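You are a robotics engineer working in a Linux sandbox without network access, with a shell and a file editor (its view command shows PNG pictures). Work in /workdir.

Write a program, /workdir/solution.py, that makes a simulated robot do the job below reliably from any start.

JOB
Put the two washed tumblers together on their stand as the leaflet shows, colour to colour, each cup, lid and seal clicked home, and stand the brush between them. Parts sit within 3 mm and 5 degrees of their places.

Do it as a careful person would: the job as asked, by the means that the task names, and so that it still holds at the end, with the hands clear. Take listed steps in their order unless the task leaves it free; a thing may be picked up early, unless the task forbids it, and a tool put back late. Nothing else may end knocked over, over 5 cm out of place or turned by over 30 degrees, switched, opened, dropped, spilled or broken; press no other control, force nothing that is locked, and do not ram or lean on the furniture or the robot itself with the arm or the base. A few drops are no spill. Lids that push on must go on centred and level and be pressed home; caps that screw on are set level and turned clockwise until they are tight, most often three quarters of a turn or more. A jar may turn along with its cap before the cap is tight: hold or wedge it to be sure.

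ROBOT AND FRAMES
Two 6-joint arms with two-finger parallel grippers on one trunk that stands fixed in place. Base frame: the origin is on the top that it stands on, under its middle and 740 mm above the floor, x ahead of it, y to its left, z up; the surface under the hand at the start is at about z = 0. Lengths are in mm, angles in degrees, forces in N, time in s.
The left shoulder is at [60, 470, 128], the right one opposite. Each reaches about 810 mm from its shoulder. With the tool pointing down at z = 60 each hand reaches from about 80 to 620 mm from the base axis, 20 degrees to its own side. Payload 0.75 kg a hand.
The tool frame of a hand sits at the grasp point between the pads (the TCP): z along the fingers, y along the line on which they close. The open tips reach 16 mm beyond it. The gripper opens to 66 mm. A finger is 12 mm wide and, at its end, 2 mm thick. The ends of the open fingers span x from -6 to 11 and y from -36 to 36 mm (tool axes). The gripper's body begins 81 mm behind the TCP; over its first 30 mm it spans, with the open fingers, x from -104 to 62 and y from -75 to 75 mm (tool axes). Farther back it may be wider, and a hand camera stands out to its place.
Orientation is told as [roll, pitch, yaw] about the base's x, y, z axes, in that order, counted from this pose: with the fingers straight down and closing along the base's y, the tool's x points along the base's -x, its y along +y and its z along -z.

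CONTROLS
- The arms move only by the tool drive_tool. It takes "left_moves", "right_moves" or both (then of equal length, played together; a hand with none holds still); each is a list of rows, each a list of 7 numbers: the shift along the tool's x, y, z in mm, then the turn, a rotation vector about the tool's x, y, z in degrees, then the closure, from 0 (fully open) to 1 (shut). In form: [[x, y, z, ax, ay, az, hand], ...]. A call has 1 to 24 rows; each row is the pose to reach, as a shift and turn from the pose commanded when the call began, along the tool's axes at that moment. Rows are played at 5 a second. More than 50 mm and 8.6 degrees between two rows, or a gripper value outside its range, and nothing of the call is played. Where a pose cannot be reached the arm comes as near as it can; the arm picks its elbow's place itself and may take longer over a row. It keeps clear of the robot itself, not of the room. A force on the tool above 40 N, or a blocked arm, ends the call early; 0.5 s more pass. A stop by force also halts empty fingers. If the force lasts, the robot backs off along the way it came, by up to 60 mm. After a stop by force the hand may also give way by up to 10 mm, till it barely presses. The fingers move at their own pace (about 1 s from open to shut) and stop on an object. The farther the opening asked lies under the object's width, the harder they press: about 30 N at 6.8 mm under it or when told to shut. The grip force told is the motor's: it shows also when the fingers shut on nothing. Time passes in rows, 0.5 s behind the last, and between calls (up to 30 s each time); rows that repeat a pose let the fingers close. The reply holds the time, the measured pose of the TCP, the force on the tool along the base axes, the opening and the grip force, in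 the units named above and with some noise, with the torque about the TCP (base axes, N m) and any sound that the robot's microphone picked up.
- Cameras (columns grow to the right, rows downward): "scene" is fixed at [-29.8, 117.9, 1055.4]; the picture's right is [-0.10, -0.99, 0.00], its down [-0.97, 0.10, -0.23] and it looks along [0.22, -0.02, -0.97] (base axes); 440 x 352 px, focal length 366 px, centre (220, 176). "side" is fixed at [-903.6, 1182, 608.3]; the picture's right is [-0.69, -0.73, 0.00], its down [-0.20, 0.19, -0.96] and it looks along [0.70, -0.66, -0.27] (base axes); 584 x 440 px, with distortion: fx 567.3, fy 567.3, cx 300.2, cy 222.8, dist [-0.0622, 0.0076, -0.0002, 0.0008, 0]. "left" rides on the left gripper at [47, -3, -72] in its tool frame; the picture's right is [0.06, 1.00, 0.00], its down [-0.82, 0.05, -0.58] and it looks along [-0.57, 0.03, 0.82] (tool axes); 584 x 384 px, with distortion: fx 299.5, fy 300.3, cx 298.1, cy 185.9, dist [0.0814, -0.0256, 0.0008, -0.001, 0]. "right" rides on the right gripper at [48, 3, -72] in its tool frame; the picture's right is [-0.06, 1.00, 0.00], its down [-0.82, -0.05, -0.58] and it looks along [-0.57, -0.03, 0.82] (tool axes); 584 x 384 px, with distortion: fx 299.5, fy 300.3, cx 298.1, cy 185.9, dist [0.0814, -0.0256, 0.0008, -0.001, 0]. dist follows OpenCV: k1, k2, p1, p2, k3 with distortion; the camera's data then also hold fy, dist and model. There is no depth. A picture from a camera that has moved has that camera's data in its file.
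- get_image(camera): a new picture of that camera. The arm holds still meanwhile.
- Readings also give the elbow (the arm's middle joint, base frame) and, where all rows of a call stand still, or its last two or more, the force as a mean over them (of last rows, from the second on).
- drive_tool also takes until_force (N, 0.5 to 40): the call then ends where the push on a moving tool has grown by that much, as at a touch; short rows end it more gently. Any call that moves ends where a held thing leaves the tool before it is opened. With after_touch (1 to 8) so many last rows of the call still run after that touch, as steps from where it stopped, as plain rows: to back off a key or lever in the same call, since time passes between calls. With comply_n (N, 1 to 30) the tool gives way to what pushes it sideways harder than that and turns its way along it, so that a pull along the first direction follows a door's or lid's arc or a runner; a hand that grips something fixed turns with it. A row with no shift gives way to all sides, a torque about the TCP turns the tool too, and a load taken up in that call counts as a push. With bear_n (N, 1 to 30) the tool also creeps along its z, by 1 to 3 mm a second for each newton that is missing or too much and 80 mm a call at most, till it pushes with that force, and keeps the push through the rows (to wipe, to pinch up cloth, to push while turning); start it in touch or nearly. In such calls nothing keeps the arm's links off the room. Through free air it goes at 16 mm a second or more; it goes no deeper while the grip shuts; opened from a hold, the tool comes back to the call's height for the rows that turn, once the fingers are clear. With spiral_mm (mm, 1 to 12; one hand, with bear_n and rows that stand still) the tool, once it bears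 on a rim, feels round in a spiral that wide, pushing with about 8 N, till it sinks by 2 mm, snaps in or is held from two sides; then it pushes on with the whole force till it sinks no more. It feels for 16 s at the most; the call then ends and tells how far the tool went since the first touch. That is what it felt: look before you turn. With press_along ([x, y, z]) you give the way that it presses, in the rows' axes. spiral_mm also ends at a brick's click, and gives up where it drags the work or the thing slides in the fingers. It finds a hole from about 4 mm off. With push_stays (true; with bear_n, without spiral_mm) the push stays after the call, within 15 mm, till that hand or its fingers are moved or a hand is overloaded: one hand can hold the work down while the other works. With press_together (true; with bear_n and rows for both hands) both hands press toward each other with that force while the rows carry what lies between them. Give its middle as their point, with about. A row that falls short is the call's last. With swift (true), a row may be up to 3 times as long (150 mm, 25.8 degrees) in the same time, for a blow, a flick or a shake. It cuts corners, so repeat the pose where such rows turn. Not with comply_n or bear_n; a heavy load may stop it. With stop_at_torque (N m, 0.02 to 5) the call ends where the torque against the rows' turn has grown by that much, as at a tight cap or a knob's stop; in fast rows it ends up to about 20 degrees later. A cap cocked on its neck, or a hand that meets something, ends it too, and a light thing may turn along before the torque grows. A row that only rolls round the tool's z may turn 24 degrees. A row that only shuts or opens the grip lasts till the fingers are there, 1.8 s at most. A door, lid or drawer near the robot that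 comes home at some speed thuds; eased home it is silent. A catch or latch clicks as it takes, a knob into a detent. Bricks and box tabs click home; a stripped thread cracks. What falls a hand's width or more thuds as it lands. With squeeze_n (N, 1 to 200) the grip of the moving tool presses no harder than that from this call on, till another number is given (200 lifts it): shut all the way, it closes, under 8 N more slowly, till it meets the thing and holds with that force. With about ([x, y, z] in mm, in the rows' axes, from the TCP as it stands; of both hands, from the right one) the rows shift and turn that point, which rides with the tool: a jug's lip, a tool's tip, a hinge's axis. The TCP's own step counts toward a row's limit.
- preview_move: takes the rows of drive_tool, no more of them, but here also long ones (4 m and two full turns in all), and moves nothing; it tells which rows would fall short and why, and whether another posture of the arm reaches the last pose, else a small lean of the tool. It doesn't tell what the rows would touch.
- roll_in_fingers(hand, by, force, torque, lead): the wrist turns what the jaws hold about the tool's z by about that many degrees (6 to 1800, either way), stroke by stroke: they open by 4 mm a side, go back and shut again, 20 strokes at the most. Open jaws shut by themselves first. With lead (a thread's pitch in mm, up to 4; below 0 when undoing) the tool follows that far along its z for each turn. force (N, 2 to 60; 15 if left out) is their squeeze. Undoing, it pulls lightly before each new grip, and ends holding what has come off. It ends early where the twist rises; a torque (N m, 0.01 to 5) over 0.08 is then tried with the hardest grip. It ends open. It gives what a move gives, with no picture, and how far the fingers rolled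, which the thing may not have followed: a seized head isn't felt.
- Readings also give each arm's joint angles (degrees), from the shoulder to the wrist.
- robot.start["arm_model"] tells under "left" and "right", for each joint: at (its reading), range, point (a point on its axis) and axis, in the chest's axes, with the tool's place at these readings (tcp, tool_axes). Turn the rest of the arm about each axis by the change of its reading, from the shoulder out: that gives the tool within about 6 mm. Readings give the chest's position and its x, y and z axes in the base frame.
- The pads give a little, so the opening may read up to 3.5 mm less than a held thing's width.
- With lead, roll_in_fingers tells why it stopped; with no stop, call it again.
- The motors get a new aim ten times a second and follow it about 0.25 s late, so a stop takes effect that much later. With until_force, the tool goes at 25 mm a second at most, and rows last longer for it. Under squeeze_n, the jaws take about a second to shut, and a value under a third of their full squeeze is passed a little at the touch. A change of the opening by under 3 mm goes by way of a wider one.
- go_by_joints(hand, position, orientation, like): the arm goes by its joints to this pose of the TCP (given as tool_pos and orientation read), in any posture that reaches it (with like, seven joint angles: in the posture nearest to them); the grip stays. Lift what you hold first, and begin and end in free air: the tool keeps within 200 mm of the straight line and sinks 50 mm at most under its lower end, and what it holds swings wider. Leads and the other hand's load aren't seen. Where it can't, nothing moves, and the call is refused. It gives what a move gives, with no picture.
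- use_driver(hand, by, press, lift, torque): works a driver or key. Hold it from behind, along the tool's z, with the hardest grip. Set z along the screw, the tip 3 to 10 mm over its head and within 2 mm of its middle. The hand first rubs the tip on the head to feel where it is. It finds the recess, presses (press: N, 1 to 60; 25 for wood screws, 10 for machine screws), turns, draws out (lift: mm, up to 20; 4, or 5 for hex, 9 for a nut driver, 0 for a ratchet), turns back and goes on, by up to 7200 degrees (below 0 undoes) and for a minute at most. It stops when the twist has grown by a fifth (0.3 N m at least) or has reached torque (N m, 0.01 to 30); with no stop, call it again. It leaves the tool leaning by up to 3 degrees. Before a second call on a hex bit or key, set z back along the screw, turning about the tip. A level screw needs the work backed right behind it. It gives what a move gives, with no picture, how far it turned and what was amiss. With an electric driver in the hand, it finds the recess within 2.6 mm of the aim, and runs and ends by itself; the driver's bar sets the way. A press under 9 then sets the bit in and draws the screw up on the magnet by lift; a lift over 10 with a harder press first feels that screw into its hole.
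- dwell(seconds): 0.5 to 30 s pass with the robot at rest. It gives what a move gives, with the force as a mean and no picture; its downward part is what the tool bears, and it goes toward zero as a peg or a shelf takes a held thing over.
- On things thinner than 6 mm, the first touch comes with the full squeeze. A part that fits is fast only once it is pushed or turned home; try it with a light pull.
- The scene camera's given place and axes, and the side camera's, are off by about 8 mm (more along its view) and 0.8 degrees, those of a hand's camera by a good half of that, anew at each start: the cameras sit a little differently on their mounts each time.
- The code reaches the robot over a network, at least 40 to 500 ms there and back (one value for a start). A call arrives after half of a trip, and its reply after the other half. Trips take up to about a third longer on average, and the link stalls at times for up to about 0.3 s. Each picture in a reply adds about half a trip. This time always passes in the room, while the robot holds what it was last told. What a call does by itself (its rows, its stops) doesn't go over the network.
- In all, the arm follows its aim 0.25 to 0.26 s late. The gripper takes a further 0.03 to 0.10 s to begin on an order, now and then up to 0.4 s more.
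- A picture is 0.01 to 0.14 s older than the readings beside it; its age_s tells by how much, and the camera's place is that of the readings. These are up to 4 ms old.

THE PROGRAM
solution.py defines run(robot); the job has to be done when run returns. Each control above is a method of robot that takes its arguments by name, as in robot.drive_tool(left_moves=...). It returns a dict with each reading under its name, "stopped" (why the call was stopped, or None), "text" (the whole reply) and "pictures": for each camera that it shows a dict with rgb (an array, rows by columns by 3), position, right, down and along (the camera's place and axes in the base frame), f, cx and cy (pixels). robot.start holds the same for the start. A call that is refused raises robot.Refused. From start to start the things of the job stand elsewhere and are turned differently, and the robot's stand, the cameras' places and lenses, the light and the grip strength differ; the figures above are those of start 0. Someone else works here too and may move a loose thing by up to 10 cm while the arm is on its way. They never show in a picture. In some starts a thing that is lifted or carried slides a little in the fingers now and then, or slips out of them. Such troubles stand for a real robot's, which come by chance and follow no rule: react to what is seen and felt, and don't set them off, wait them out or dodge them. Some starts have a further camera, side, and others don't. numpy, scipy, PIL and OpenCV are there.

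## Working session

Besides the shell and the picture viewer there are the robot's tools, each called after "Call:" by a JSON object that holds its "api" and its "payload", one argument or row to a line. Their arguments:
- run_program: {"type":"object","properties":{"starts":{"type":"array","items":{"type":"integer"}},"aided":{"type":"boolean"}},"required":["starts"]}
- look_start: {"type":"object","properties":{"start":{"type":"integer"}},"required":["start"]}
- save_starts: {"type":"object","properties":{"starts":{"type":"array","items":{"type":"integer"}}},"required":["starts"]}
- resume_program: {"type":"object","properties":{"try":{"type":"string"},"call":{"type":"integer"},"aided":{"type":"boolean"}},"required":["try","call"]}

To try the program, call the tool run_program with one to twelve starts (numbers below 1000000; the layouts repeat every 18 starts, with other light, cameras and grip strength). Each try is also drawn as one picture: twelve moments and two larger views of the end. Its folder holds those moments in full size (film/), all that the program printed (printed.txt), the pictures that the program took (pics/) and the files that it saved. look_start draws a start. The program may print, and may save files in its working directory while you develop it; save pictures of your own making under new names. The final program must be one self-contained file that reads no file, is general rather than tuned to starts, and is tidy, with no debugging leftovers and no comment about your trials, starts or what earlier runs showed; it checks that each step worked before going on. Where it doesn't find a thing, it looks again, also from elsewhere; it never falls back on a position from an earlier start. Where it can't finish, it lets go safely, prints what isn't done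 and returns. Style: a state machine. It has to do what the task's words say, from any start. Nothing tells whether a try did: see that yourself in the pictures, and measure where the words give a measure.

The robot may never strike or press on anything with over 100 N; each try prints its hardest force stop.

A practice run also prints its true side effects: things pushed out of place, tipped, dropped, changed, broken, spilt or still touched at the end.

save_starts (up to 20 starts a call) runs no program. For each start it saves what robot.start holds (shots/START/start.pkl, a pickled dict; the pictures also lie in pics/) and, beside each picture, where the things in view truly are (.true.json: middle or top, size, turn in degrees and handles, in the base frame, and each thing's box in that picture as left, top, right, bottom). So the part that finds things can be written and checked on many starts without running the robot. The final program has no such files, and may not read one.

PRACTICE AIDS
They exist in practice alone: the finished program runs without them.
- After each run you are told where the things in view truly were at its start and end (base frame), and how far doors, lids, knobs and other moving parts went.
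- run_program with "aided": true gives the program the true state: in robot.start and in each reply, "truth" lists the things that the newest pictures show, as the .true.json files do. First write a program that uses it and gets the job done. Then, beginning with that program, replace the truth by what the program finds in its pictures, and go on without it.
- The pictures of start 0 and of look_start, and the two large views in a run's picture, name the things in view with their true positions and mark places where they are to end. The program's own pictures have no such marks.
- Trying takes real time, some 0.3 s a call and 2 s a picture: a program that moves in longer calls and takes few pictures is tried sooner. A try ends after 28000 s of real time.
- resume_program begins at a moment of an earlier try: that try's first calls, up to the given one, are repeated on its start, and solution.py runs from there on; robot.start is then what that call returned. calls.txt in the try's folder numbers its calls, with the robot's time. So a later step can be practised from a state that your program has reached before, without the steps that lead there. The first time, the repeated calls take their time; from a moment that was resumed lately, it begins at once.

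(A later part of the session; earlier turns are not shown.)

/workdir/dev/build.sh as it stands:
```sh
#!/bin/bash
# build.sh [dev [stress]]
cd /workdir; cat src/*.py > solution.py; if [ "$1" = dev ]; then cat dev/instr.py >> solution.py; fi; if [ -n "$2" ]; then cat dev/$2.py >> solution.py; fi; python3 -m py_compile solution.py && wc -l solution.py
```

```bash
cd /workdir && cat src/h_job.py
```

```text
# ----------------------------------------------------------------- the job

# Poses to look at the table from: degrees toward the middle, mm from the shoulder, lean.
SURVEY = ((0, 230, -15), (28, 230, -15), (52, 280, -8), (72, 260, -12))
SWEEP = [(swing, *stance) for swing in (-25, 0, 20, 40, 60, 80, 100) for stance in ((215, -20), (350, -2))]
TRIES, MOST_TROUBLES = 16, 150


def lookout(arm, swing, distance, lean):
    heading = swing * -np.sign(SHOULDER[arm.side][1])
    return pose(SHOULDER[arm.side] * [1, 1, 0] + turn(2, heading) @ [distance, 0, 250], leaning(heading, lean))


class Job:
    """The state machine. Each state does one step and returns the next state; any trouble leads to recover."""

    def __init__(self, robot):
        self.link = Link(robot)
        self.scene = Scene(self.link)
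        self.planner = Planner(self.scene)
        self.parts = list(self.scene.parts.values())        # in the leaflet's order
        self.home = set()           # parts that sit in their place, clicked if they click
        self.doubted = set()        # parts that had clicked and may have popped out again
        self.tries = dict.fromkeys(self.parts, 0)
        self.retouched = dict.fromkeys(self.parts, 0)       # grips in a row on a seated part that did not help
        self.inspections = self.setbacks = self.troubles = 0
        self.part, (self.watcher, self.arm) = self.parts[0], self.scene.arms.values()
        self.plan = self.hover = self.facing = self.origin = None

    def run(self):
        state = self.survey
        while state and self.troubles < 2 * MOST_TROUBLES:
            try:
                state = state()
            except Exception as trouble:        # whatever it is, the hands are not to stop in the middle of the work
                print(f'{state.__name__} ({self.part.name}): {trouble}')
                self.troubles += 1
                state = self.recover
        undone = [part.name for part in self.parts if part not in self.home]
        print('Not done: ' + ', '.join(undone) if undone else 'All parts are in their places.')

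    # -- getting about

    def travel(self, arm, frame):
        goal, other = arm.solve(frame), self.scene.other(arm)
        if goal is None:
            raise Trouble(f'the {arm.side} hand cannot reach its goal')
        legs = self.planner.route(arm, goal)
        if legs is None:
            self.park(other)
            legs = self.planner.route(arm, goal, thorough=True)
        if legs is None:
            raise Trouble(f'no clear way for the {arm.side} hand')
        arm.move(*legs)

    def park(self, arm):
        goal = arm.solve(lookout(arm, *SURVEY[0]))
        legs = np.abs(goal - arm.q).max() > 3 and self.planner.route(arm, goal, thorough=True)
        if legs:
            arm.move(*legs)

    def make_room(self, *frames):
        """Parks the watching hand if it is near where the working hand is going."""
        room = Room(self.scene, self.scene.things, (self.watcher, self.watcher.q))
        bodies = [self.arm.body(q) for q in map(self.arm.solve, frames) if q is not None]
        if any((room.from_arm(points) - berth).min() < 28 for points, berth in bodies):
            self.park(self.watcher)

    def post(self, arms, target, watched, **wishes):
        """Brings the camera of one of the arms to where it sees the watched things; returns that arm."""
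        posts = {arm: self.planner.watch_post(arm, target, watched, **wishes) for arm in arms}
        arm = min(posts, key=lambda arm: posts[arm][0])
        if posts[arm][1]:
            arm.move(*posts[arm][1])
        arm.open_wide()
        return arm

    def sweep(self, near):
        """Takes the hands over the whole table, first to where they see a place; yields each hand that arrives."""
        views = [(arm, lookout(arm, *stance)) for arm in self.scene.arms.values() for stance in SWEEP]
        for arm, frame in sorted(views, key=lambda view: np.linalg.norm(apply(view[1], (-100, 0, 240)) - near)):
            with contextlib.suppress(Trouble):
                self.travel(arm, frame)
                arm.open_wide()
                yield arm

    def look_both(self):
        return {**self.scene.look(self.watcher), **self.scene.look(self.arm)}

    def shows(self, part):
        """Whether the part is where it is taken to be; each hand in turn goes to look."""
        for arm in sorted(self.scene.arms.values(), key=lambda arm: arm is self.arm):
            self.post([arm], part.middle(), [(part, part.frame())])
            if part in self.scene.look(arm):
                return True
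        return False

    # -- the part in hand

    @property
    def handling(self):
        return HANDLING[self.part.kind]

    def pick_pose(self):
        frame = self.planner.pick_pose(self.part)
        return end_over(self.part, frame) if self.plan.reversed else frame

    def pick_frames(self):
        """The fingers' frames on the part and over it."""
        hand = self.plan.hand_on(self.pick_pose(), self.plan.heading)
        return hand, raised(hand, self.planner.rise(self.part, self.pick_pose(), self.plan.tips))

    def take(self):
        """Books the part as held. The fingers have centred it between them."""
        arm, frame = self.arm, self.pick_pose()
        self.origin = frame, arm.frame()[:3, :3]
        off_centre = apply(inverse(arm.frame()) @ frame, UP * self.plan.tips)[1]
        arm.flange.moved_to(arm.q)
        self.part.put(arm.fingers, pose(-off_centre * arm.frame()[:3, 1]) @ frame, (1.5, .5, 1.5, 1, 1.5, 1),
                      arm.frame() @ pose(PAD))
        arm.held = self.part

    def destination(self):
        """Where the part is to go, and how deep it enters there."""
        if self.plan.spot is not None:
            return self.plan.spot, 0.
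        return self.planner.seat(self.part), self.handling.entry

    def place_frame(self, height):
        """The fingers' frame that holds the part at a height over its destination."""
        seat, axis = self.destination()[0], self.facing @ self.part.local[:3, 2]
        righting = unit(np.cross(axis, seat[:3, 2])) * angle_between(axis, seat[:3, 2])
        rotation = step_pose(np.r_[0, 0, 0, righting])[:3, :3] @ self.facing
        return pose(seat[:3, 3] + UP * height, rotation) @ pose(-self.part.local[:3, 3])

    def way_down(self):
        """The fingers' frames over the destination, in it and at its mouth."""
        entry = self.destination()[1]
        return [self.place_frame(height) for height in (entry + HOVER - 4, 0, entry + 5)]

    def watch(self, unsure):
        """Posts the other hand where it sees the part go in, looking across the direction that is unsure."""
        seat, entry = self.destination()
        watched = [(self.part, raised(seat, entry + 5))]
        if self.plan.spot is None:
            watched.append((self.planner.support(self.part), self.planner.support(self.part).frame()))
        busy = [q for q in map(self.arm.solve, self.way_down()) if q is not None]
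        self.post([self.watcher], seat[:3, 3] + UP * entry, watched, busy=busy, shunned=[unsure, -unsure])

    def sight(self):
        return self.destination()[0][:3, 3] - self.watcher.camera.frame()[:3, 3]

    def lean(self):
        """The lean at which the fingers now hold the part upright."""
        return np.degrees(np.arctan2(-self.part.local[0, 2], -self.part.local[2, 2]))

    def measure(self):
        """Measures the part in the fingers and its destination with both cameras."""
        expected = self.destination()[0]
        if self.part not in self.look_both() or not self.holding():
            raise Trouble('it does not show in the fingers')
        if self.scene.stand.lost() or np.linalg.norm((self.destination()[0] - expected)[:3, 3]) > 12:
            raise Trouble('the stand is not where it was')
        if abs(self.lean() - self.plan.lean) > 8:
            raise Trouble('it has swung in the fingers')

    def height(self):
        return self.arm.frame()[2] @ self.part.local[:, 3] - self.destination()[0][2, 3]

    def holding(self):
        return -5 < self.arm.width - self.handling.widths[self.plan.tips] < 2.5

    def off_seat(self, part):
        """How far the part's foot, or its middle, is beside its place."""
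        point = part.shape.middle * (part.parent is None)
        return np.hypot(*(apply(part.frame(), point) - self.planner.seat(part)[:3, 3])[:2])

    def in_seat(self, part):
        off = apply(inverse(self.planner.seat(part)), part.middle()) - part.shape.middle
        tilt = angle_between(part.frame()[:3, 2], UP)
        upright = tilt < 7 or part.kind == 'straw' and tilt > 173
        return upright and np.hypot(*off[:2]) < (8 if part.kind in RODS else 4) and abs(off[2]) < 5

    def askew(self, part):
        """Whether a rod leans in its hole and is worth another grip."""
        return part.kind in RODS and angle_between(part.frame()[:3, 2], UP) > 1.8 and self.retouched[part] < 2

    def has_entered(self):
        """Whether a rod's foot is in its hole: one that meets the rim swings aside with hardly any force."""
        self.part.loosen(self.part.spread((.3, .1, .3, .3, 1.5, .3)))
        seen = self.part in self.scene.look(self.watcher)
        if not seen:
            self.watch(self.sight())
            seen = self.part in self.scene.look(self.watcher)
        return seen and self.off_seat(self.part) < 5

    def lodge(self, part):
        """Takes the part to sit in its seat, within the play that it has there."""
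        play = .1 if part in self.home and HANDLING[part.kind].press else HANDLING[part.kind].play
        tilt = 1 if part.kind in RODS else .1
        part.put(self.planner.support(part), self.planner.seat(part), (play, play, play / 2, tilt, tilt, 0))
        part.fast = part.kind not in RODS

    def lose(self, part):
        """Takes the part to have fallen, unless it carries another."""
        if not any(other.rests_on(part) for other in self.parts):
            self.scene.lose(part)
            self.home.discard(part)
            self.doubted.discard(part)

    def jostle(self):
        """A hand has been at work on the stand, which may have shifted, as may the parts in their seats."""
        self.scene.stand.loosen(self.scene.stand.spread((.7, .7, 0, 0, 0, .4)))
        for part in self.parts:
            if self.planner.seated(part) and part.colour == self.part.colour:
                self.lodge(part)

    def listen(self):
        """Books what was heard. A pop does not tell which joint came apart; the lowest is the weakest."""
        while self.link.sounds:
            joints = [p for p in self.parts if HANDLING[p.kind].press and self.part.colour in (p.colour, '')]
            if self.link.sounds.pop(0) == 'pop':
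                self.doubt(joints)
                continue
            for part in sorted(joints, key=lambda part: part is not self.part):
                if part not in self.home and self.off_seat(part) < 8:
                    self.home.add(part)
                    self.doubted.discard(part)
                    self.retouched[part] = 0
                    break

    def doubt(self, parts):
        """Marks the first of these parts that is home to be pressed once more."""
        for part in parts:
            if part in self.home and HANDLING[part.kind].press and self.retouched[part] < 2:
                self.home.remove(part)
                self.doubted.add(part)
                return

    def bear(self, limit):
        """Bears down harder step by step, till a click, till the part gives way or up to the limit."""
        arm = self.arm
        rest, top = arm.aim, arm.frame()[2, 3]
        for force in np.arange(3, limit + 1, 3):
            self.listen()
            if self.part in self.home or arm.frame()[2, 3] < top - 2.5:
                break
            arm.push(rest, force)
        self.listen()

    # -- states

    def survey(self):
        scene = self.scene
        shots = [scene.shoot(arm, self.link.robot.start['pictures'][side]) for side, arm in scene.arms.items()]
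        scene.find_leaflet(shots)
        for arm in scene.arms.values():
            for stance in SURVEY[::-1]:
                with contextlib.suppress(Trouble):
                    self.travel(arm, lookout(arm, *stance))
                    shots.append(scene.shoot(arm))
        scene.survey(shots)
        return self.choose

    def choose(self):
        """Takes up the first part that is not home and has something to go into."""
        self.listen()
        if self.troubles >= MOST_TROUBLES:
            return self.finish
        for part in self.parts:
            support = self.planner.support(part)
            ready = support is self.scene.stand or self.planner.seated(support)
            if part not in self.home and self.tries[part] < TRIES and ready:
                self.part, self.setbacks = part, 0
                self.tries[part] += 1
                if self.scene.stand.lost() or part.lost() and not part.stray:
                    return self.search
                if part.stray:
                    return self.hunt
                return self.check if self.planner.seated(part) and not self.handling.press else self.prepare
        return self.inspect

    def search(self):
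        """Looks all over the table for the stand, or for a part that stands elsewhere."""
        wanted = self.scene.stand if self.scene.stand.lost() else self.part
        for arm in self.sweep(wanted.middle()):
            self.scene.look(arm)
            if not wanted.lost():
                return self.choose
        wanted.stray = wanted is self.part
        self.tries[self.part] += 2
        raise Trouble(f'the {wanted.name} is nowhere to be seen')

    def hunt(self):
        """Looks for a fallen part till views from several sides agree on how it lies. Mostly a strong lead ends it."""
        part, arms = self.part, self.scene.arms.values()
        hunt = Hunt(self.scene, part, self.planner.seat(part))
        sweep, places = self.sweep(part.middle()), list(hunt.perches)
        enough = hunt.STRONG if self.tries[part] % 4 else np.inf
        for arm in arms:
            hunt.add(self.scene.shoot(arm))
        while (lead := hunt.best()) is None or not hunt.visited(lead) or lead.support < enough:
            if lead and not hunt.visited(lead) and len(hunt.visits) < 40:
                hunt.suppose(lead)
                place = part.middle()
                arm = self.post(arms, place, [(part, part.frame())], shunned=hunt.sights(place), close=True)
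                hunt.visits.append((place, arm.camera_at(arm.frame())[:3, 3]))
            elif places:
                place = places.pop()
                arm = self.post(arms, place, [(part, pose(place - part.shape.middle))])
            elif (arm := next(sweep, None)) is None:
                break
            hunt.add(self.scene.shoot(arm))
        if lead is None:
            self.tries[part] += 3
            raise Trouble('it is nowhere to be seen')
        hunt.adopt(lead)
        if not self.in_seat(part):
            return self.prepare
        self.lodge(part)
        return self.check

    def prepare(self):
        """Plans the grip. The more often a part has been tried, the nearer the hand may come to what is beside it."""
        part, graze = self.part, np.clip(2 * (self.tries[self.part] - 3), 0, 8)
        self.plan = self.planner.regrip(part, self.arm) if self.planner.seated(part) else self.planner.plan(part, graze)
        if self.plan is None:
            part.stray = part.parent is None
            raise Trouble('no hand can take it to its place')
        self.arm, self.watcher = self.plan.arm, self.scene.other(self.plan.arm)
        self.hover = self.pick_frames()[1]
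        self.make_room(*self.pick_frames())
        return self.approach

    def approach(self):
        """Hovers over the part and makes sure that it is still there."""
        arm, part, expected, axis = self.arm, self.part, self.part.middle(), self.part.frame()[:3, 2]
        if abs(arm.width - self.plan.opening(part)) > 2:
            arm.set_fingers(self.plan.opening(part))
        self.travel(arm, self.hover)
        if part not in self.scene.look(arm) and (part.missed if part.stray else not self.planner.seated(part)):
            part.missed = True
            raise Trouble('it is not where it was')
        as_planned = np.linalg.norm(part.middle() - expected) < 12 and angle_between(part.frame()[:3, 2], axis) < 10
        return self.grasp if as_planned else self.choose

    def grasp(self):
        arm, part, (goal, over) = self.arm, self.part, self.pick_frames()
        arm.settle(raised(over, 6 - HOVER), PAD, 1.)
        arm.settle(goal, PAD, 1.5 + self.plan.graze / 2)
        arm.set_fingers(0)
        if not self.holding():
            arm.set_fingers(self.plan.opening(part))
            self.lose(part)
            raise Trouble('the fingers did not close on it')
        if not self.planner.seated(part):
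            return self.lift
        return self.straighten if part.kind in RODS else self.tighten

    def tighten(self):
        """Presses a part home that sits in its seat but has not clicked, or may have popped out."""
        arm, part = self.arm, self.part
        self.bear(self.handling.press)
        arm.relax()
        arm.set_fingers(self.plan.opening(part))
        arm.glide(self.pick_frames()[1], ease=6)
        self.listen()
        if part in self.doubted:
            self.retouched[part] += 1
            self.doubted.remove(part)
            self.home.add(part)
            self.doubt(sorted((p for p in self.parts if p.colour == part.colour or p.kind == 'cup'),
                              key=lambda p: (self.retouched[p], p.colour != part.colour)))
        self.jostle()
        return self.choose

    def straighten(self):
        """Stands a rod upright that leans in its hole."""
        self.take()
        self.facing = self.origin[1]
        self.hover = self.way_down()[0]
        self.arm.settle(self.place_frame(6), self.part.local[:3, 3], .7)
        return self.insert

    def lift(self):
        self.take()
        self.hover = raised(self.arm.frame(), HOVER + 12)
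        self.arm.glide(self.hover, ease=6)
        return self.carry

    def carry(self):
        """Brings the part over its destination. A rod may swing between the pads, so it is watched along their line."""
        arm, part, (seat, entry) = self.arm, self.part, self.destination()
        self.plan.lean = self.lean()
        if seat is self.origin[0]:
            self.facing = self.origin[1]
        else:
            heading = self.planner.best_heading(Room(self.scene), part, self.plan, seat, entry + HOVER)[1]
            if heading is None:
                raise Trouble('the hand has no room at its place')
            self.facing = self.plan.hand_on(seat, heading)[:3, :3]
        frames = self.way_down()
        self.make_room(*frames)
        self.travel(arm, frames[0])
        self.hover = frames[0]
        if self.setbacks % 3 == 2:
            self.watch(self.sight())
        else:
            self.watch(np.cross(self.facing[:, 1], UP) if part.kind in RODS else UP)
        return self.aim

    def aim(self):
        """Brings the part just over its destination, measuring both on the way."""
        part, entry = self.part, self.destination()[1]
        part.loosen(part.spread((1.5, .3, 1.5, .5, 2.5, .5)))
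        self.measure()
        self.arm.glide(self.place_frame(entry + 10))
        if part.kind in RODS:
            self.watch(self.sight())
        self.measure()
        self.arm.settle(self.place_frame(entry + 4), part.local[:3, 3], .7)
        return self.insert

    def insert(self):
        """Lowers the part until it clicks or rests on something."""
        arm, part, (seat, entry) = self.arm, self.part, self.destination()
        press = self.handling.press * (self.plan.spot is None)
        deep_enough, too_deep = (min(entry - 3, 6), -5) if entry else (np.inf, -ROD_HEIGHT)
        moving, entered = True, False
        while moving and part not in self.home and self.height() > too_deep:
            before = self.height()
            if not 12 < before < entry - 7:
                arm.creep(part.local[:3, 3], seat[:3, 3] + UP * (before - 4.5))
            elif entered or part.kind not in RODS or (entered := self.has_entered()):
                arm.glide(self.place_frame(max(before - 40, 7)), pace=12, learn=False)
            else:
                raise Trouble('it has slid past its hole')
            self.listen()
            if before - self.height() < 1.5:
                self.bear(press if press and self.height() < deep_enough else 6 * (self.height() > 2))
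                moving = before - self.height() > 2.5
        if part not in self.home and self.height() > deep_enough:
            raise Trouble('it does not go in')
        return self.release

    def release(self):
        arm, part, seat = self.arm, self.part, self.destination()[0]
        self.hover = raised(arm.frame(), self.planner.rise(part, seat, self.plan.tips))
        arm.held = None
        if self.plan.spot is None:
            self.lodge(part)
            self.jostle()
        else:
            part.put(None, seat, self.scene.room_to_be(part, 3, 2))
        arm.relax()
        arm.set_fingers(self.plan.opening(part))
        arm.glide(self.hover, ease=6)
        return self.check

    def check(self):
        """Sees that the part is where it was let go. One that does not click is home once it is seen in its seat."""
        part = self.part
        self.listen()
        seen = part in self.look_both() or part in self.home or self.shows(part)
        if not seen:
            self.lose(part)
            raise Trouble('it does not show where it was let go')
        if self.planner.seated(part) and part.kind == 'brush' and self.off_seat(part) > 8:
            part.put(None, part.frame(), self.scene.room_to_be(part, 3, 2))
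            raise Trouble('it stands beside its tube')
        if self.planner.seated(part) and self.askew(part):
            self.retouched[part] += 1
            return self.prepare
        if self.planner.seated(part) and not self.handling.press:
            self.home.add(part)
        return self.choose

    def recover(self):
        """After a trouble: tries again with the part in hand, puts it back, or starts anew."""
        arm, part = self.arm, self.part
        if arm.held and not self.holding():
            self.lose(part)
            arm.held, self.setbacks = None, 0
        self.setbacks += 1
        if not arm.held:
            return self.withdraw if self.setbacks < 3 else self.choose
        if self.setbacks > 7:
            return self.let_go
        if self.setbacks > 4:
            self.plan.spot = self.origin[0]
        return self.withdraw

    def withdraw(self):
        """Goes straight up from where the hand was at work, as far as the arm reaches."""
        arm = self.arm
        if arm.closure == 1 and not arm.held:
            arm.set_fingers(self.handling.opening)
        if self.hover is not None:
            off = (self.hover - arm.frame())[:3, 3]
            goal = next(filter(arm.straight, (raised(arm.frame(), off[2] * share) for share in (1, .7, .4))), None)
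            if off[2] > 3 and np.hypot(*off[:2]) < 30 and goal is not None:
                arm.glide(goal, ease=6)
        return self.carry if arm.held else self.choose

    def let_go(self):
        """The last resort: lowers the part onto what is below it, and opens the fingers there."""
        arm, part = self.arm, self.part
        arm.held, self.hover, self.setbacks = None, arm.frame(), 0
        top = np.inf
        while arm.frame()[2, 3] < top - 4 and arm.straight(raised(arm.frame(), -12)):
            top = arm.frame()[2, 3]
            arm.glide(raised(arm.frame(), -12), learn=False)
        arm.relax()
        self.lose(part)
        arm.set_fingers(Arm.OPEN)
        return self.withdraw

    def inspect(self):
        """Looks at the finished work from both sides, and goes back to what is amiss."""
        self.inspections += 1
        if self.inspections > 3 or not self.home:
            return self.finish
        seen = set()
        for arm in self.scene.arms.values():
            self.post([arm], self.scene.stand.middle() + UP * 70, [(part, part.frame()) for part in self.home])
            seen |= set(self.scene.look(arm))
        amiss = [part for part in self.parts[::-1] if part in self.home - seen and part.missed and not self.shows(part)]
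        for part in amiss:
            self.lose(part)
        askew = set(filter(self.askew, self.home))
        self.home -= askew
        return self.choose if amiss or askew or self.link.sounds else self.finish

    def finish(self):
        for arm in self.scene.arms.values():
            with contextlib.suppress(Trouble):
                self.park(arm)


def run(robot):
    Job(robot).run()
```

```bash
cd /workdir && export OMP_NUM_THREADS=1 && (timeout 500 python3 dev/mock.py 0 3 7 2>&1 | tail -30) & 
cd /workdir && export OMP_NUM_THREADS=1 && (timeout 250 python3 dev/survey.py 029_start72 2>&1 | tail -25; timeout 250 python3 dev/hunt.py 027_start61 2>&1 | tail -25); wait
```

```text
7 right sta:96/78[-1,3] []
8 right sta:94/100[-1,3] []
9 right  []
10 right  []
1 left sta:90/18[1,-1] ocup:94/86[4,-3] tcup:93/95[3,-2] []
2 right  []
3 left sta:98/47[1,-2] tcup:100/33[3,-3] tboo:97/100[0,-2] oboo:91/100[3,1] tlid:83/100[5,-1] []
4 left oboo:95/76[3,1] tcup:100/20[3,-3] ocup:100/41[5,-3] tboo:100/59[0,-2] olid:98/100[0,-6] osea:86/100[-1,-4] []
5 left tlid:100/100[5,-1] tcup:99/100[3,-3] oboo:94/97[2,1] ocup:96/100[5,-3] tsea:80/100[5,-1] []
6 left tsea:79/100[5,-2] tlid:89/100[5,-2] ocup:93/49[5,-4] []
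7 right tboo:97/100[-1,-3] oboo:89/29[2,0] ostr:93/100[-4,-3] []
8 right ostr:94/100[-4,-3] osea:86/100[-2,-4] tboo:97/100[-1,-3] olid:97/100[-1,-5] bru:99/73[-5,-3] []
9 right bru:91/100[-5,-3] ostr:97/96[-4,-3] osea:98/100[-2,-4] olid:85/100[-2,-5] tstr:93/96[-5,-3] []
10 right tstr:92/58[-6,-3] bru:92/76[-5,-3] ostr:96/59[-5,-3] []
1 left tsea:64/100[5,-2] []
2 right  []
3 left osea:80/36[-2,-4] olid:96/53[-2,-6] []
4 left tlid:71/89[4,-2] []
5 left  []
6 left  []
7 right bru:100/53[-5,-3] []
8 right  []
9 right  []
10 right  []
029_start72 gauge [ 0. -3.] +0.8 standyaw -0.4 rms 0.9 bad [] lost [] leaf [-3, -4] views 544444434244 23s
All parts are in their places.
0 tbo:L20(5) obo:L0(3) tcu:L10(2) ocu:L10(3) tli:L0(3) [L0] oli:R20(4) [R20] tse:L0(2) ose:R20(5) tst:R55(7) ost:R55(7) br:R55(8) | sim 428s calls 241 pics 84 cpu 26
All parts are in their places.
3 tbo:R10(6) obo:R0(3) tcu:L20(4) ocu:L10(7)> ocu:R0(2) tli:L20(5) [L20] oli:R10(2) [R0] tse:L20(6) ose:R0(2) tst:R55(7) ost:R80(8) br:R70(7) | sim 469s calls 257 pics 91 cpu 30
/workdir/src/e_arm.py:20: UserWarning: Gimbal lock detected. Setting third angle to zero since it is not possible to uniquely determine all angles.
  reply = getattr(self.robot, control)(**arguments)
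All parts are in their places.
7 tbo:R0(4) obo:L10(7)> obo:R0(2) tcu:R20(4) ocu:L20(11)> ocu:R0(2) tli:R10(3) [R0] oli:R10(4) [R0] tse:L20(5) ose:R-10(6) tst:R110(17) ost:R90(10) br:R55(6) | sim 516s calls 274 pics 98 cpu 35
ok  027_start61 12 5 teal boot 23s n10 true [ 246. -107.   26.] t25 [0mm t26p s204 c4] [2mm t154p s126 c4] [2mm t153p s94 c4] [4mm t162p s-57 c1 X]
ok  027_start61 25 5 orange boot 21s n10 true [350. 305.  15.] t180 [0mm t180 s86 c3] [0mm t180p s72 c3] [483mm t2 s5 c1] [243mm t1p s-3 c1]
ok  027_start61 53 6 orange cup 32s n10 true [413. 117.  53.] t0 [0mm t0 s266 c5] [0mm t0p s238 c5] [0mm t0p s228 c5] [0mm t0p s216 c5]
ok  027_start61 66 5 teal lid 41s n10 true [296. -56. 129.] t27 [0mm t27p s117 c4] [0mm t27p s117 c4] [1mm t24p s97 c5] [1mm t23p s92 c5]
BAD 027_start61 122 9 brush 21s n17 true [ 225. -141.   14.] t97 [269mm t89 s36 c2] [276mm t88p s11 c2] [259mm t96p s-13 c3] [230mm t90 s-27 c2]
```

```bash
cd /workdir && dev/build.sh dev
```

```text
2468 solution.py
```

Call:
{"api": "run_program", "payload": {
  "starts": [84,85,86,87,88,89,90,91,92,93,94,95],
  "aided": true
}}

```text
start 84: the program ran to its end; ended at 590 s after 388 calls; force stops 0; side effects: none; picture: runs/030_start84/film.png
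truly, at the start (base frame, mm): tumbler stand middle [297.0, -75.0, 29.0], turned 3.0 degrees; teal silicone boot middle [191.0, -247.0, 15.0], turned 58.0 degrees; teal straw middle [322.0, -542.0, 18.0], turned -64.0 degrees; orange silicone boot middle [223.0, 310.0, 15.0], turned 26.0 degrees; orange straw middle [284.0, -463.0, 18.0], turned -64.0 degrees; straw brush middle [320.0, -493.0, 19.0], turned -64.0 degrees; teal tumbler middle [348.0, 44.0, 53.0], turned -107.0 degrees; teal tumbler lid middle [217.0, 96.0, 11.0], turned 50.0 degrees; teal straw seal middle [335.0, 126.0, 10.0], turned 166.0 degrees; orange tumbler middle [445.0, 137.0, 53.0], turned -68.0 degrees; orange tumbler lid middle [413.0, -241.0, 11.0], turned -64.0 degrees; orange straw seal middle [325.0, -337.0, 10.0], turned -36.0 degrees; leaflet middle [571.0, -154.0, 133.0], turned -91.0 degrees
truly, at the end (base frame, mm): tumbler stand middle [297.0, -75.0, 29.0], turned 3.0 degrees; teal silicone boot middle [242.0, -85.0, 27.0], turned 57.0 degrees; teal straw middle [243.0, -84.0, 106.0], turned -75.0 degrees; orange silicone boot middle [354.0, -77.0, 27.0], turned 10.0 degrees; orange straw middle [354.0, -77.0, 106.0], turned 30.0 degrees; straw brush middle [296.0, -44.0, 99.0], turned -138.0 degrees; teal tumbler middle [242.0, -85.0, 69.0], turned -109.0 degrees; teal tumbler lid middle [242.0, -85.0, 123.0], turned 45.0 degrees; teal straw seal middle [242.0, -85.0, 136.0], turned 153.0 degrees; orange tumbler middle [354.0, -77.0, 69.0], turned -97.0 degrees; orange tumbler lid middle [354.0, -77.0, 123.0], turned -68.0 degrees; orange straw seal middle [354.0, -77.0, 136.0], turned -23.0 degrees; straw rest middle [303.0, -504.0, 10.0], turned -65.0 degrees; leaflet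 middle [571.0, -154.0, 133.0], turned -91.0 degrees
[388 finish] All parts are in their places.
[388 finish] cpu 95 clock 589.6 looks 94

start 85: the program ran to its end; ended at 640 s after 404 calls; force stops 0; side effects: none; picture: runs/030_start85/film.png
truly, at the start (base frame, mm): tumbler stand middle [314.0, -93.0, 29.0], turned -97.0 degrees; teal silicone boot middle [173.0, -143.0, 15.0], turned 54.0 degrees; teal straw middle [242.0, -436.0, 18.0], turned -108.0 degrees; orange silicone boot middle [141.0, 169.0, 15.0], turned 51.0 degrees; orange straw middle [270.0, -353.0, 18.0], turned -108.0 degrees; straw brush middle [274.0, -400.0, 19.0], turned -108.0 degrees; teal tumbler middle [341.0, 118.0, 53.0], turned -107.0 degrees; teal tumbler lid middle [241.0, 148.0, 11.0], turned -133.0 degrees; teal straw seal middle [446.0, 318.0, 10.0], turned -54.0 degrees; orange tumbler middle [344.0, 226.0, 53.0], turned -45.0 degrees; orange tumbler lid middle [376.0, -248.0, 11.0], turned -88.0 degrees; orange straw seal middle [212.0, -252.0, 10.0], turned -65.0 degrees; leaflet middle [560.0, -52.0, 133.0], turned -93.0 degrees; straw rest middle [256.0, -395.0, 10.0], turned -108.0 degrees
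truly, at the end (base frame, mm): tumbler stand middle [314.0, -93.0, 29.0], turned -97.0 degrees; teal silicone boot middle [315.0, -37.0, 27.0], turned 64.0 degrees; teal straw middle [315.0, -36.0, 106.0], turned -90.0 degrees; orange silicone boot middle [303.0, -148.0, 27.0], turned 13.0 degrees; orange straw middle [302.0, -146.0, 106.0], turned -60.0 degrees; straw brush middle [345.0, -98.0, 99.0], turned 10.0 degrees; teal tumbler middle [315.0, -37.0, 69.0], turned -123.0 degrees; teal tumbler lid middle [315.0, -37.0, 123.0], turned -138.0 degrees; teal straw seal middle [315.0, -37.0, 136.0], turned -93.0 degrees; orange tumbler middle [303.0, -148.0, 69.0], turned -146.0 degrees; orange tumbler lid middle [303.0, -148.0, 123.0], turned -118.0 degrees; orange straw seal middle [303.0, -148.0, 136.0], turned -24.0 degrees; straw rest middle [255.0, -395.0, 10.0], turned -108.0 degrees
[404 finish] All parts are in their places.
[404 finish] cpu 95 clock 639.4 looks 95

start 86: the program ran to its end; ended at 741 s after 434 calls; force stops 0; side effects: none; picture: runs/030_start86/film.png
truly, at the start (base frame, mm): tumbler stand middle [405.0, -29.0, 29.0], turned 119.0 degrees; teal silicone boot middle [187.0, -168.0, 15.0], turned -50.0 degrees; teal straw middle [265.0, -481.0, 18.0], turned -85.0 degrees; orange silicone boot middle [207.0, 191.0, 15.0], turned 91.0 degrees; orange straw middle [257.0, -393.0, 18.0], turned -85.0 degrees; straw brush middle [280.0, -435.0, 19.0], turned -85.0 degrees; teal tumbler middle [416.0, 143.0, 53.0], turned -95.0 degrees; teal tumbler lid middle [315.0, 157.0, 11.0], turned 165.0 degrees; teal straw seal middle [300.0, 251.0, 10.0], turned -88.0 degrees; orange tumbler middle [464.0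, 266.0, 53.0], turned -112.0 degrees; orange tumbler lid middle [354.0, -189.0, 11.0], turned -93.0 degrees; orange straw seal middle [285.0, -204.0, 10.0], turned -64.0 degrees; leaflet middle [625.0, -86.0, 133.0], turned -88.0 degrees
truly, at the end (base frame, mm): tumbler stand middle [405.0, -29.0, 29.0], turned 119.0 degrees; teal silicone boot middle [437.0, -74.0, 27.0], turned -83.0 degrees; teal straw middle [437.0, -75.0, 106.0], turned -31.0 degrees; orange silicone boot middle [383.0, 23.0, 27.0], turned 88.0 degrees; orange straw middle [383.0, 25.0, 106.0], turned -45.0 degrees; straw brush middle [380.0, -44.0, 99.0], turned -95.0 degrees; teal tumbler middle [437.0, -74.0, 69.0], turned -106.0 degrees; teal tumbler lid middle [437.0, -74.0, 123.0], turned 169.0 degrees; teal straw seal middle [437.0, -74.0, 136.0], turned 164.0 degrees; orange tumbler middle [383.0, 23.0, 69.0], turned -146.0 degrees; orange tumbler lid middle [383.0, 23.0, 123.0], turned -74.0 degrees; orange straw seal middle [383.0, 23.0, 136.0], turned -48.0 degrees; straw rest middle [261.0, -437.0, 10.0], turned -85.0 degrees
[160 carry] carry (teal lid): stopped in row 11 (right hand): the held thing left the tool; the commanded pose is now the measured one
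[434 finish] All parts are in their places.
[434 finish] cpu 120 clock 741.1 looks 102

start 87: the program ran to its end; ended at 770 s after 414 calls; force stops 0; side effects: none; picture: runs/030_start87/film.png
truly, at the start (base frame, mm): tumbler stand middle [341.0, -138.0, 29.0], turned 60.0 degrees; teal silicone boot middle [169.0, -291.0, 15.0], turned 122.0 degrees; teal straw middle [455.0, -513.0, 18.0], turned -58.0 degrees; orange silicone boot middle [248.0, 23.0, 15.0], turned -173.0 degrees; orange straw middle [408.0, -438.0, 18.0], turned -58.0 degrees; straw brush middle [447.0, -465.0, 19.0], turned -58.0 degrees; teal tumbler middle [408.0, 98.0, 53.0], turned -95.0 degrees; teal tumbler lid middle [254.0, 164.0, 11.0], turned 67.0 degrees; teal straw seal middle [479.0, 291.0, 10.0], turned 37.0 degrees; orange tumbler middle [416.0, 190.0, 53.0], turned -58.0 degrees; orange tumbler lid middle [436.0, -334.0, 11.0], turned -95.0 degrees; orange straw seal middle [242.0, -333.0, 10.0], turned -63.0 degrees; leaflet middle [611.0, -153.0, 133.0], turned -85.0 degrees; straw rest middle [431.0, -475.0, 10.0], turned -58.0 degrees
truly, at the end (base frame, mm): tumbler stand middle [341.0, -138.0, 29.0], turned 60.0 degrees; teal silicone boot middle [318.0, -190.0, 27.0], turned 120.0 degrees; teal straw middle [318.0, -190.0, 106.0], turned 0.0 degrees; orange silicone boot middle [375.0, -94.0, 27.0], turned 173.0 degrees; orange straw middle [375.0, -93.0, 106.0], turned -90.0 degrees; straw brush middle [315.0, -122.0, 99.0], turned -124.0 degrees; teal tumbler middle [318.0, -190.0, 69.0], turned -110.0 degrees; teal tumbler lid middle [318.0, -190.0, 123.0], turned 45.0 degrees; teal straw seal middle [318.0, -190.0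, 136.0], turned -45.0 degrees; orange tumbler middle [375.0, -94.0, 69.0], turned -71.0 degrees; orange tumbler lid middle [375.0, -94.0, 123.0], turned -87.0 degrees; orange straw seal middle [375.0, -94.0, 136.0], turned -35.0 degrees; straw rest middle [430.0, -475.0, 10.0], turned -59.0 degrees
[414 finish] All parts are in their places.
[414 finish] cpu 102 clock 770.1 looks 101

start 88: the program ran to its end; ended at 638 s after 457 calls; force stops 0; side effects: none; picture: runs/030_start88/film.png
truly, at the start (base frame, mm): tumbler stand middle [277.0, -12.0, 29.0], turned 141.0 degrees; teal silicone boot middle [458.0, 40.0, 15.0], turned 38.0 degrees; teal straw middle [224.0, -357.0, 18.0], turned -114.0 degrees; orange silicone boot middle [234.0, 154.0, 15.0], turned 160.0 degrees; orange straw middle [260.0, -277.0, 18.0], turned -114.0 degrees; straw brush middle [260.0, -324.0, 19.0], turned -114.0 degrees; teal tumbler middle [332.0, 192.0, 53.0], turned -33.0 degrees; teal tumbler lid middle [306.0, 357.0, 11.0], turned -97.0 degrees; teal straw seal middle [355.0, 441.0, 10.0], turned -112.0 degrees; orange tumbler middle [406.0, 289.0, 53.0], turned -93.0 degrees; orange tumbler lid middle [454.0, -145.0, 11.0], turned 31.0 degrees; orange straw seal middle [265.0, -159.0, 10.0], turned -94.0 degrees; leaflet middle [622.0, 111.0, 133.0], turned -88.0 degrees; straw rest middle [242.0, -317.0, 10.0], turned -114.0 degrees
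truly, at the end (base frame, mm): tumbler stand middle [277.0, -12.0, 29.0], turned 141.0 degrees; teal silicone boot middle [323.0, -43.0, 27.0], turned 41.0 degrees; teal straw middle [323.0, -43.0, 106.0], turned -89.0 degrees; orange silicone boot middle [237.0, 27.0, 27.0], turned -152.0 degrees; orange straw middle [237.0, 27.0, 106.0], turned -30.0 degrees; straw brush middle [257.0, -36.0, 99.0], turned -85.0 degrees; teal tumbler middle [323.0, -43.0, 69.0], turned -49.0 degrees; teal tumbler lid middle [323.0, -43.0, 123.0], turned -132.0 degrees; teal straw seal middle [323.0, -43.0, 136.0], turned -167.0 degrees; orange tumbler middle [237.0, 27.0, 69.0], turned -130.0 degrees; orange tumbler lid middle [237.0, 27.0, 123.0], turned 51.0 degrees; orange straw seal middle [237.0, 27.0, 136.0], turned -32.0 degrees; straw rest middle [241.0, -318.0, 10.0], turned -114.0 degrees
[274 aim] aim (teal seal): the left hand does not come to rest at its goal
[457 finish] All parts are in their places.
[457 finish] cpu 105 clock 638.2 looks 101

start 89: the program ran to its end; ended at 572 s after 402 calls; force stops 0; side effects: none; picture: runs/030_start89/film.png
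truly, at the start (base frame, mm): tumbler stand middle [361.0, -7.0, 29.0], turned -2.0 degrees; teal silicone boot middle [287.0, -160.0, 15.0], turned 149.0 degrees; teal straw middle [314.0, -450.0, 18.0], turned -88.0 degrees; orange silicone boot middle [85.0, 52.0, 15.0], turned -1.0 degrees; orange straw middle [312.0, -362.0, 18.0], turned -88.0 degrees; straw brush middle [332.0, -405.0, 19.0], turned -88.0 degrees; teal tumbler middle [370.0, 116.0, 53.0], turned -110.0 degrees; teal tumbler lid middle [248.0, 245.0, 11.0], turned 174.0 degrees; teal straw seal middle [484.0, 305.0, 10.0], turned -103.0 degrees; orange tumbler middle [464.0, 230.0, 53.0], turned -101.0 degrees; orange tumbler lid middle [416.0, -217.0, 11.0], turned 160.0 degrees; orange straw seal middle [387.0, -302.0, 10.0], turned -84.0 degrees; leaflet middle [598.0, -34.0, 133.0], turned -90.0 degrees; straw rest middle [313.0, -406.0, 10.0], turned -88.0 degrees
truly, at the end (base frame, mm): tumbler stand middle [361.0, -7.0, 29.0], turned -3.0 degrees; teal silicone boot middle [305.0, -11.0, 27.0], turned 156.0 degrees; teal straw middle [304.0, -11.0, 106.0], turned 1.0 degrees; orange silicone boot middle [418.0, -14.0, 27.0], turned -94.0 degrees; orange straw middle [419.0, -14.0, 106.0], turned 15.0 degrees; straw brush middle [363.0, 26.0, 99.0], turned -13.0 degrees; teal tumbler middle [305.0, -11.0, 69.0], turned -116.0 degrees; teal tumbler lid middle [305.0, -11.0, 123.0], turned 164.0 degrees; teal straw seal middle [305.0, -11.0, 136.0], turned -141.0 degrees; orange tumbler middle [418.0, -14.0, 69.0], turned -123.0 degrees; orange tumbler lid middle [418.0, -14.0, 123.0], turned 175.0 degrees; orange straw seal middle [418.0, -14.0, 136.0], turned -109.0 degrees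; straw rest middle [313.0, -406.0, 10.0], turned -88.0 degrees
[402 finish] All parts are in their places.
[402 finish] cpu 98 clock 572.3 looks 94

start 90: the program ran to its end; ended at 589 s after 376 calls; force stops 0; side effects: none; picture: runs/030_start90/film.png
truly, at the start (base frame, mm): tumbler stand middle [353.0, 73.0, 29.0], turned -50.0 degrees; teal silicone boot middle [298.0, -89.0, 15.0], turned -76.0 degrees; teal straw middle [210.0, -365.0, 18.0], turned -122.0 degrees; orange silicone boot middle [132.0, 203.0, 15.0], turned -135.0 degrees; orange straw middle [257.0, -291.0, 18.0], turned -122.0 degrees; straw brush middle [250.0, -338.0, 19.0], turned -122.0 degrees; teal tumbler middle [428.0, 236.0, 53.0], turned -112.0 degrees; teal tumbler lid middle [247.0, 300.0, 11.0], turned -123.0 degrees; teal straw seal middle [336.0, 431.0, 10.0], turned -68.0 degrees; orange tumbler middle [494.0, 338.0, 53.0], turned 115.0 degrees; orange tumbler lid middle [430.0, -142.0, 11.0], turned -68.0 degrees; orange straw seal middle [354.0, -186.0, 10.0], turned -101.0 degrees; straw rest middle [233.0, -328.0, 10.0], turned -122.0 degrees
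truly, at the end (base frame, mm): tumbler stand middle [353.0, 73.0, 29.0], turned -50.0 degrees; teal silicone boot middle [313.0, 114.0, 27.0], turned -71.0 degrees; teal straw middle [313.0, 114.0, 106.0], turned -14.0 degrees; orange silicone boot middle [384.0, 27.0, 27.0], turned -127.0 degrees; orange straw middle [385.0, 27.0, 106.0], turned 14.0 degrees; straw brush middle [378.0, 94.0, 99.0], turned -63.0 degrees; teal tumbler middle [313.0, 114.0, 69.0], turned -129.0 degrees; teal tumbler lid middle [313.0, 114.0, 123.0], turned -134.0 degrees; teal straw seal middle [313.0, 114.0, 136.0], turned -123.0 degrees; orange tumbler middle [384.0, 27.0, 69.0], turned 73.0 degrees; orange tumbler lid middle [384.0, 27.0, 123.0], turned -56.0 degrees; orange straw seal middle [384.0, 27.0, 136.0], turned -78.0 degrees; straw rest middle [233.0, -329.0, 10.0], turned -123.0 degrees
[376 finish] All parts are in their places.
[376 finish] cpu 96 clock 589.1 looks 94

start 91: the program ran to its end; ended at 682 s after 415 calls; force stops 0; side effects: none; picture: runs/030_start91/film.png
truly, at the start (base frame, mm): tumbler stand middle [316.0, 58.0, 29.0], turned -94.0 degrees; teal silicone boot middle [131.0, -65.0, 15.0], turned 16.0 degrees; teal straw middle [270.0, -389.0, 18.0], turned -72.0 degrees; orange silicone boot middle [435.0, -24.0, 15.0], turned -132.0 degrees; orange straw middle [242.0, -306.0, 18.0], turned -72.0 degrees; straw brush middle [274.0, -341.0, 19.0], turned -72.0 degrees; teal tumbler middle [437.0, 196.0, 53.0], turned -122.0 degrees; teal tumbler lid middle [176.0, 207.0, 11.0], turned -137.0 degrees; teal straw seal middle [358.0, 337.0, 10.0], turned 15.0 degrees; orange tumbler middle [459.0, 292.0, 53.0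], turned -91.0 degrees; orange tumbler lid middle [408.0, -189.0, 11.0], turned 67.0 degrees; orange straw seal middle [346.0, -102.0, 10.0], turned -141.0 degrees; leaflet middle [613.0, 54.0, 133.0], turned -91.0 degrees; straw rest middle [256.0, -348.0, 10.0], turned -72.0 degrees
truly, at the end (base frame, mm): tumbler stand middle [316.0, 58.0, 29.0], turned -94.0 degrees; teal silicone boot middle [315.0, 115.0, 27.0], turned 52.0 degrees; teal straw middle [314.0, 115.0, 106.0], turned -31.0 degrees; orange silicone boot middle [307.0, 3.0, 27.0], turned -129.0 degrees; orange straw middle [307.0, 4.0, 106.0], turned 15.0 degrees; straw brush middle [347.0, 57.0, 99.0], turned 11.0 degrees; teal tumbler middle [315.0, 115.0, 69.0], turned -115.0 degrees; teal tumbler lid middle [315.0, 115.0, 123.0], turned -114.0 degrees; teal straw seal middle [315.0, 115.0, 136.0], turned -8.0 degrees; orange tumbler middle [307.0, 3.0, 69.0], turned -122.0 degrees; orange tumbler lid middle [307.0, 3.0, 123.0], turned 90.0 degrees; orange straw seal middle [307.0, 3.0, 136.0], turned -137.0 degrees; straw rest middle [256.0, -347.0, 10.0], turned -72.0 degrees
[415 finish] All parts are in their places.
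[415 finish] cpu 95 clock 681.9 looks 95

start 92: the program ran to its end; ended at 708 s after 378 calls; force stops 0; side effects: none; picture: runs/030_start92/film.png
truly, at the start (base frame, mm): tumbler stand middle [341.0, -94.0, 29.0], turned -83.0 degrees; teal silicone boot middle [175.0, -191.0, 15.0], turned 94.0 degrees; teal straw middle [350.0, -470.0, 18.0], turned -69.0 degrees; orange silicone boot middle [473.0, -90.0, 15.0], turned 58.0 degrees; orange straw middle [318.0, -388.0, 18.0], turned -69.0 degrees; straw brush middle [351.0, -421.0, 19.0], turned -69.0 degrees; teal tumbler middle [464.0, 44.0, 53.0], turned -105.0 degrees; teal tumbler lid middle [162.0, 142.0, 11.0], turned 127.0 degrees; teal straw seal middle [483.0, 251.0, 10.0], turned -101.0 degrees; orange tumbler middle [334.0, 124.0, 53.0], turned -77.0 degrees; orange tumbler lid middle [400.0, -266.0, 11.0], turned -86.0 degrees; orange straw seal middle [282.0, -256.0, 10.0], turned -47.0 degrees; straw rest middle [334.0, -429.0, 10.0], turned -69.0 degrees; leaflet middle [624.0, -70.0, 133.0], turned -90.0 degrees
truly, at the end (base frame, mm): tumbler stand middle [341.0, -94.0, 29.0], turned -83.0 degrees; teal silicone boot middle [329.0, -39.0, 27.0], turned 111.0 degrees; teal straw middle [329.0, -39.0, 106.0], turned -89.0 degrees; orange silicone boot middle [342.0, -150.0, 27.0], turned 66.0 degrees; orange straw middle [343.0, -150.0, 106.0], turned -74.0 degrees; straw brush middle [372.0, -91.0, 99.0], turned 25.0 degrees; teal tumbler middle [329.0, -39.0, 69.0], turned -118.0 degrees; teal tumbler lid middle [329.0, -39.0, 123.0], turned 94.0 degrees; teal straw seal middle [329.0, -39.0, 136.0], turned -132.0 degrees; orange tumbler middle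 [342.0, -150.0, 69.0], turned -93.0 degrees; orange tumbler lid middle [342.0, -150.0, 123.0], turned -70.0 degrees; orange straw seal middle [342.0, -150.0, 136.0], turned -22.0 degrees; straw rest middle [333.0, -429.0, 10.0], turned -69.0 degrees
[378 finish] All parts are in their places.
[378 finish] cpu 93 clock 707.4 looks 95

start 93: the program ran to its end; ended at 618 s after 403 calls; force stops 0; side effects: none; picture: runs/030_start93/film.png
truly, at the start (base frame, mm): tumbler stand middle [366.0, -106.0, 29.0], turned -91.0 degrees; teal silicone boot middle [474.0, -108.0, 15.0], turned -2.0 degrees; teal straw middle [360.0, -507.0, 18.0], turned -78.0 degrees; orange silicone boot middle [270.0, 22.0, 15.0], turned -95.0 degrees; orange straw middle [341.0, -421.0, 18.0], turned -78.0 degrees; straw brush middle [369.0, -459.0, 19.0], turned -78.0 degrees; teal tumbler middle [453.0, 48.0, 53.0], turned -78.0 degrees; teal tumbler lid middle [229.0, 192.0, 11.0], turned -86.0 degrees; teal straw seal middle [355.0, 295.0, 10.0], turned -100.0 degrees; orange tumbler middle [479.0, 160.0, 53.0], turned 64.0 degrees; orange tumbler lid middle [443.0, -304.0, 11.0], turned -102.0 degrees; orange straw seal middle [285.0, -305.0, 10.0], turned -99.0 degrees; leaflet middle [627.0, -140.0, 133.0], turned -89.0 degrees; straw rest middle [350.0, -464.0, 10.0], turned -78.0 degrees
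truly, at the end (base frame, mm): tumbler stand middle [366.0, -106.0, 29.0], turned -91.0 degrees; teal silicone boot middle [360.0, -49.0, 27.0], turned -76.0 degrees; teal straw middle [360.0, -48.0, 106.0], turned -90.0 degrees; orange silicone boot middle [360.0, -162.0, 27.0], turned -110.0 degrees; orange straw middle [360.0, -162.0, 106.0], turned -89.0 degrees; straw brush middle [397.0, -106.0, 99.0], turned 16.0 degrees; teal tumbler middle [360.0, -49.0, 69.0], turned -100.0 degrees; teal tumbler lid middle [360.0, -49.0, 123.0], turned -90.0 degrees; teal straw seal middle [360.0, -49.0, 136.0], turned -133.0 degrees; orange tumbler middle [360.0, -162.0, 69.0], turned -17.0 degrees; orange tumbler lid middle [360.0, -162.0, 123.0], turned -80.0 degrees; orange straw seal middle [360.0, -162.0, 136.0], turned -84.0 degrees; straw rest middle [350.0, -464.0, 10.0], turned -78.0 degrees
[403 finish] All parts are in their places.
[403 finish] cpu 103 clock 618.4 looks 102

start 94: the program ran to its end; ended at 753 s after 406 calls; force stops 0; side effects: none; picture: runs/030_start94/film.png
truly, at the start (base frame, mm): tumbler stand middle [312.0, -128.0, 29.0], turned -24.0 degrees; teal silicone boot middle [125.0, -285.0, 15.0], turned 172.0 degrees; teal straw middle [315.0, -511.0, 18.0], turned -52.0 degrees; orange silicone boot middle [121.0, -192.0, 15.0], turned -33.0 degrees; orange straw middle [262.0, -441.0, 18.0], turned -52.0 degrees; straw brush middle [303.0, -464.0, 19.0], turned -52.0 degrees; teal tumbler middle [335.0, 38.0, 53.0], turned -85.0 degrees; teal tumbler lid middle [215.0, 151.0, 11.0], turned 11.0 degrees; teal straw seal middle [231.0, 287.0, 10.0], turned -108.0 degrees; orange tumbler middle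 [376.0, 184.0, 53.0], turned -70.0 degrees; orange tumbler lid middle [385.0, -328.0, 11.0], turned -94.0 degrees; orange straw seal middle [262.0, -335.0, 10.0], turned -97.0 degrees; leaflet middle [558.0, -109.0, 133.0], turned -93.0 degrees; straw rest middle [288.0, -476.0, 10.0], turned -52.0 degrees
truly, at the end (base frame, mm): tumbler stand middle [312.0, -128.0, 29.0], turned -24.0 degrees; teal silicone boot middle [258.0, -111.0, 27.0], turned 146.0 degrees; teal straw middle [258.0, -110.0, 106.0], turned -75.0 degrees; orange silicone boot middle [360.0, -157.0, 27.0], turned -21.0 degrees; orange straw middle [361.0, -155.0, 106.0], turned 14.0 degrees; straw brush middle [323.0, -100.0, 99.0], turned -151.0 degrees; teal tumbler middle [258.0, -111.0, 69.0], turned -80.0 degrees; teal tumbler lid middle [258.0, -111.0, 123.0], turned 2.0 degrees; teal straw seal middle [258.0, -111.0, 136.0], turned 118.0 degrees; orange tumbler middle [360.0, -157.0, 69.0], turned -132.0 degrees; orange tumbler lid middle [360.0, -157.0, 123.0], turned -16.0 degrees; orange straw seal middle [360.0, -157.0, 136.0], turned -76.0 degrees; straw rest middle [287.0, -475.0, 10.0], turned -52.0 degrees
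[341 aim] aim (orange straw): it has swung in the fingers
[406 finish] All parts are in their places.
[406 finish] cpu 106 clock 753.2 looks 103

start 95: the program ran to its end; ended at 584 s after 374 calls; force stops 0; side effects: none; picture: runs/030_start95/film.png
truly, at the start (base frame, mm): tumbler stand middle [352.0, -117.0, 29.0], turned 0.0 degrees; teal silicone boot middle [166.0, 22.0, 15.0], turned 12.0 degrees; teal straw middle [294.0, -453.0, 18.0], turned -120.0 degrees; orange silicone boot middle [200.0, 247.0, 15.0], turned -120.0 degrees; orange straw middle [338.0, -377.0, 18.0], turned -120.0 degrees; straw brush middle [333.0, -424.0, 19.0], turned -120.0 degrees; teal tumbler middle [309.0, 9.0, 53.0], turned -108.0 degrees; teal tumbler lid middle [393.0, 102.0, 11.0], turned 115.0 degrees; teal straw seal middle [304.0, 140.0, 10.0], turned 73.0 degrees; orange tumbler middle [495.0, 209.0, 53.0], turned -62.0 degrees; orange tumbler lid middle [414.0, -269.0, 11.0], turned -88.0 degrees; orange straw seal middle [270.0, -269.0, 10.0], turned -82.0 degrees; leaflet middle [587.0, -75.0, 133.0], turned -90.0 degrees; straw rest middle [316.0, -415.0, 10.0], turned -120.0 degrees
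truly, at the end (base frame, mm): tumbler stand middle [352.0, -116.0, 29.0], turned 0.0 degrees; teal silicone boot middle [297.0, -122.0, 27.0], turned -14.0 degrees; teal straw middle [296.0, -122.0, 106.0], turned -1.0 degrees; orange silicone boot middle [407.0, -122.0, 27.0], turned -117.0 degrees; orange straw middle [407.0, -123.0, 106.0], turned 12.0 degrees; straw brush middle [352.0, -85.0, 99.0], turned -20.0 degrees; teal tumbler middle [297.0, -122.0, 69.0], turned -110.0 degrees; teal tumbler lid middle [297.0, -122.0, 123.0], turned 112.0 degrees; teal straw seal middle [297.0, -122.0, 136.0], turned 69.0 degrees; orange tumbler middle [407.0, -122.0, 69.0], turned -51.0 degrees; orange tumbler lid middle [407.0, -122.0, 123.0], turned -79.0 degrees; orange straw seal middle [407.0, -122.0, 136.0], turned -71.0 degrees; straw rest middle [316.0, -415.0, 10.0], turned -120.0 degrees
[374 finish] All parts are in their places.
[374 finish] cpu 102 clock 583.7 looks 101
```

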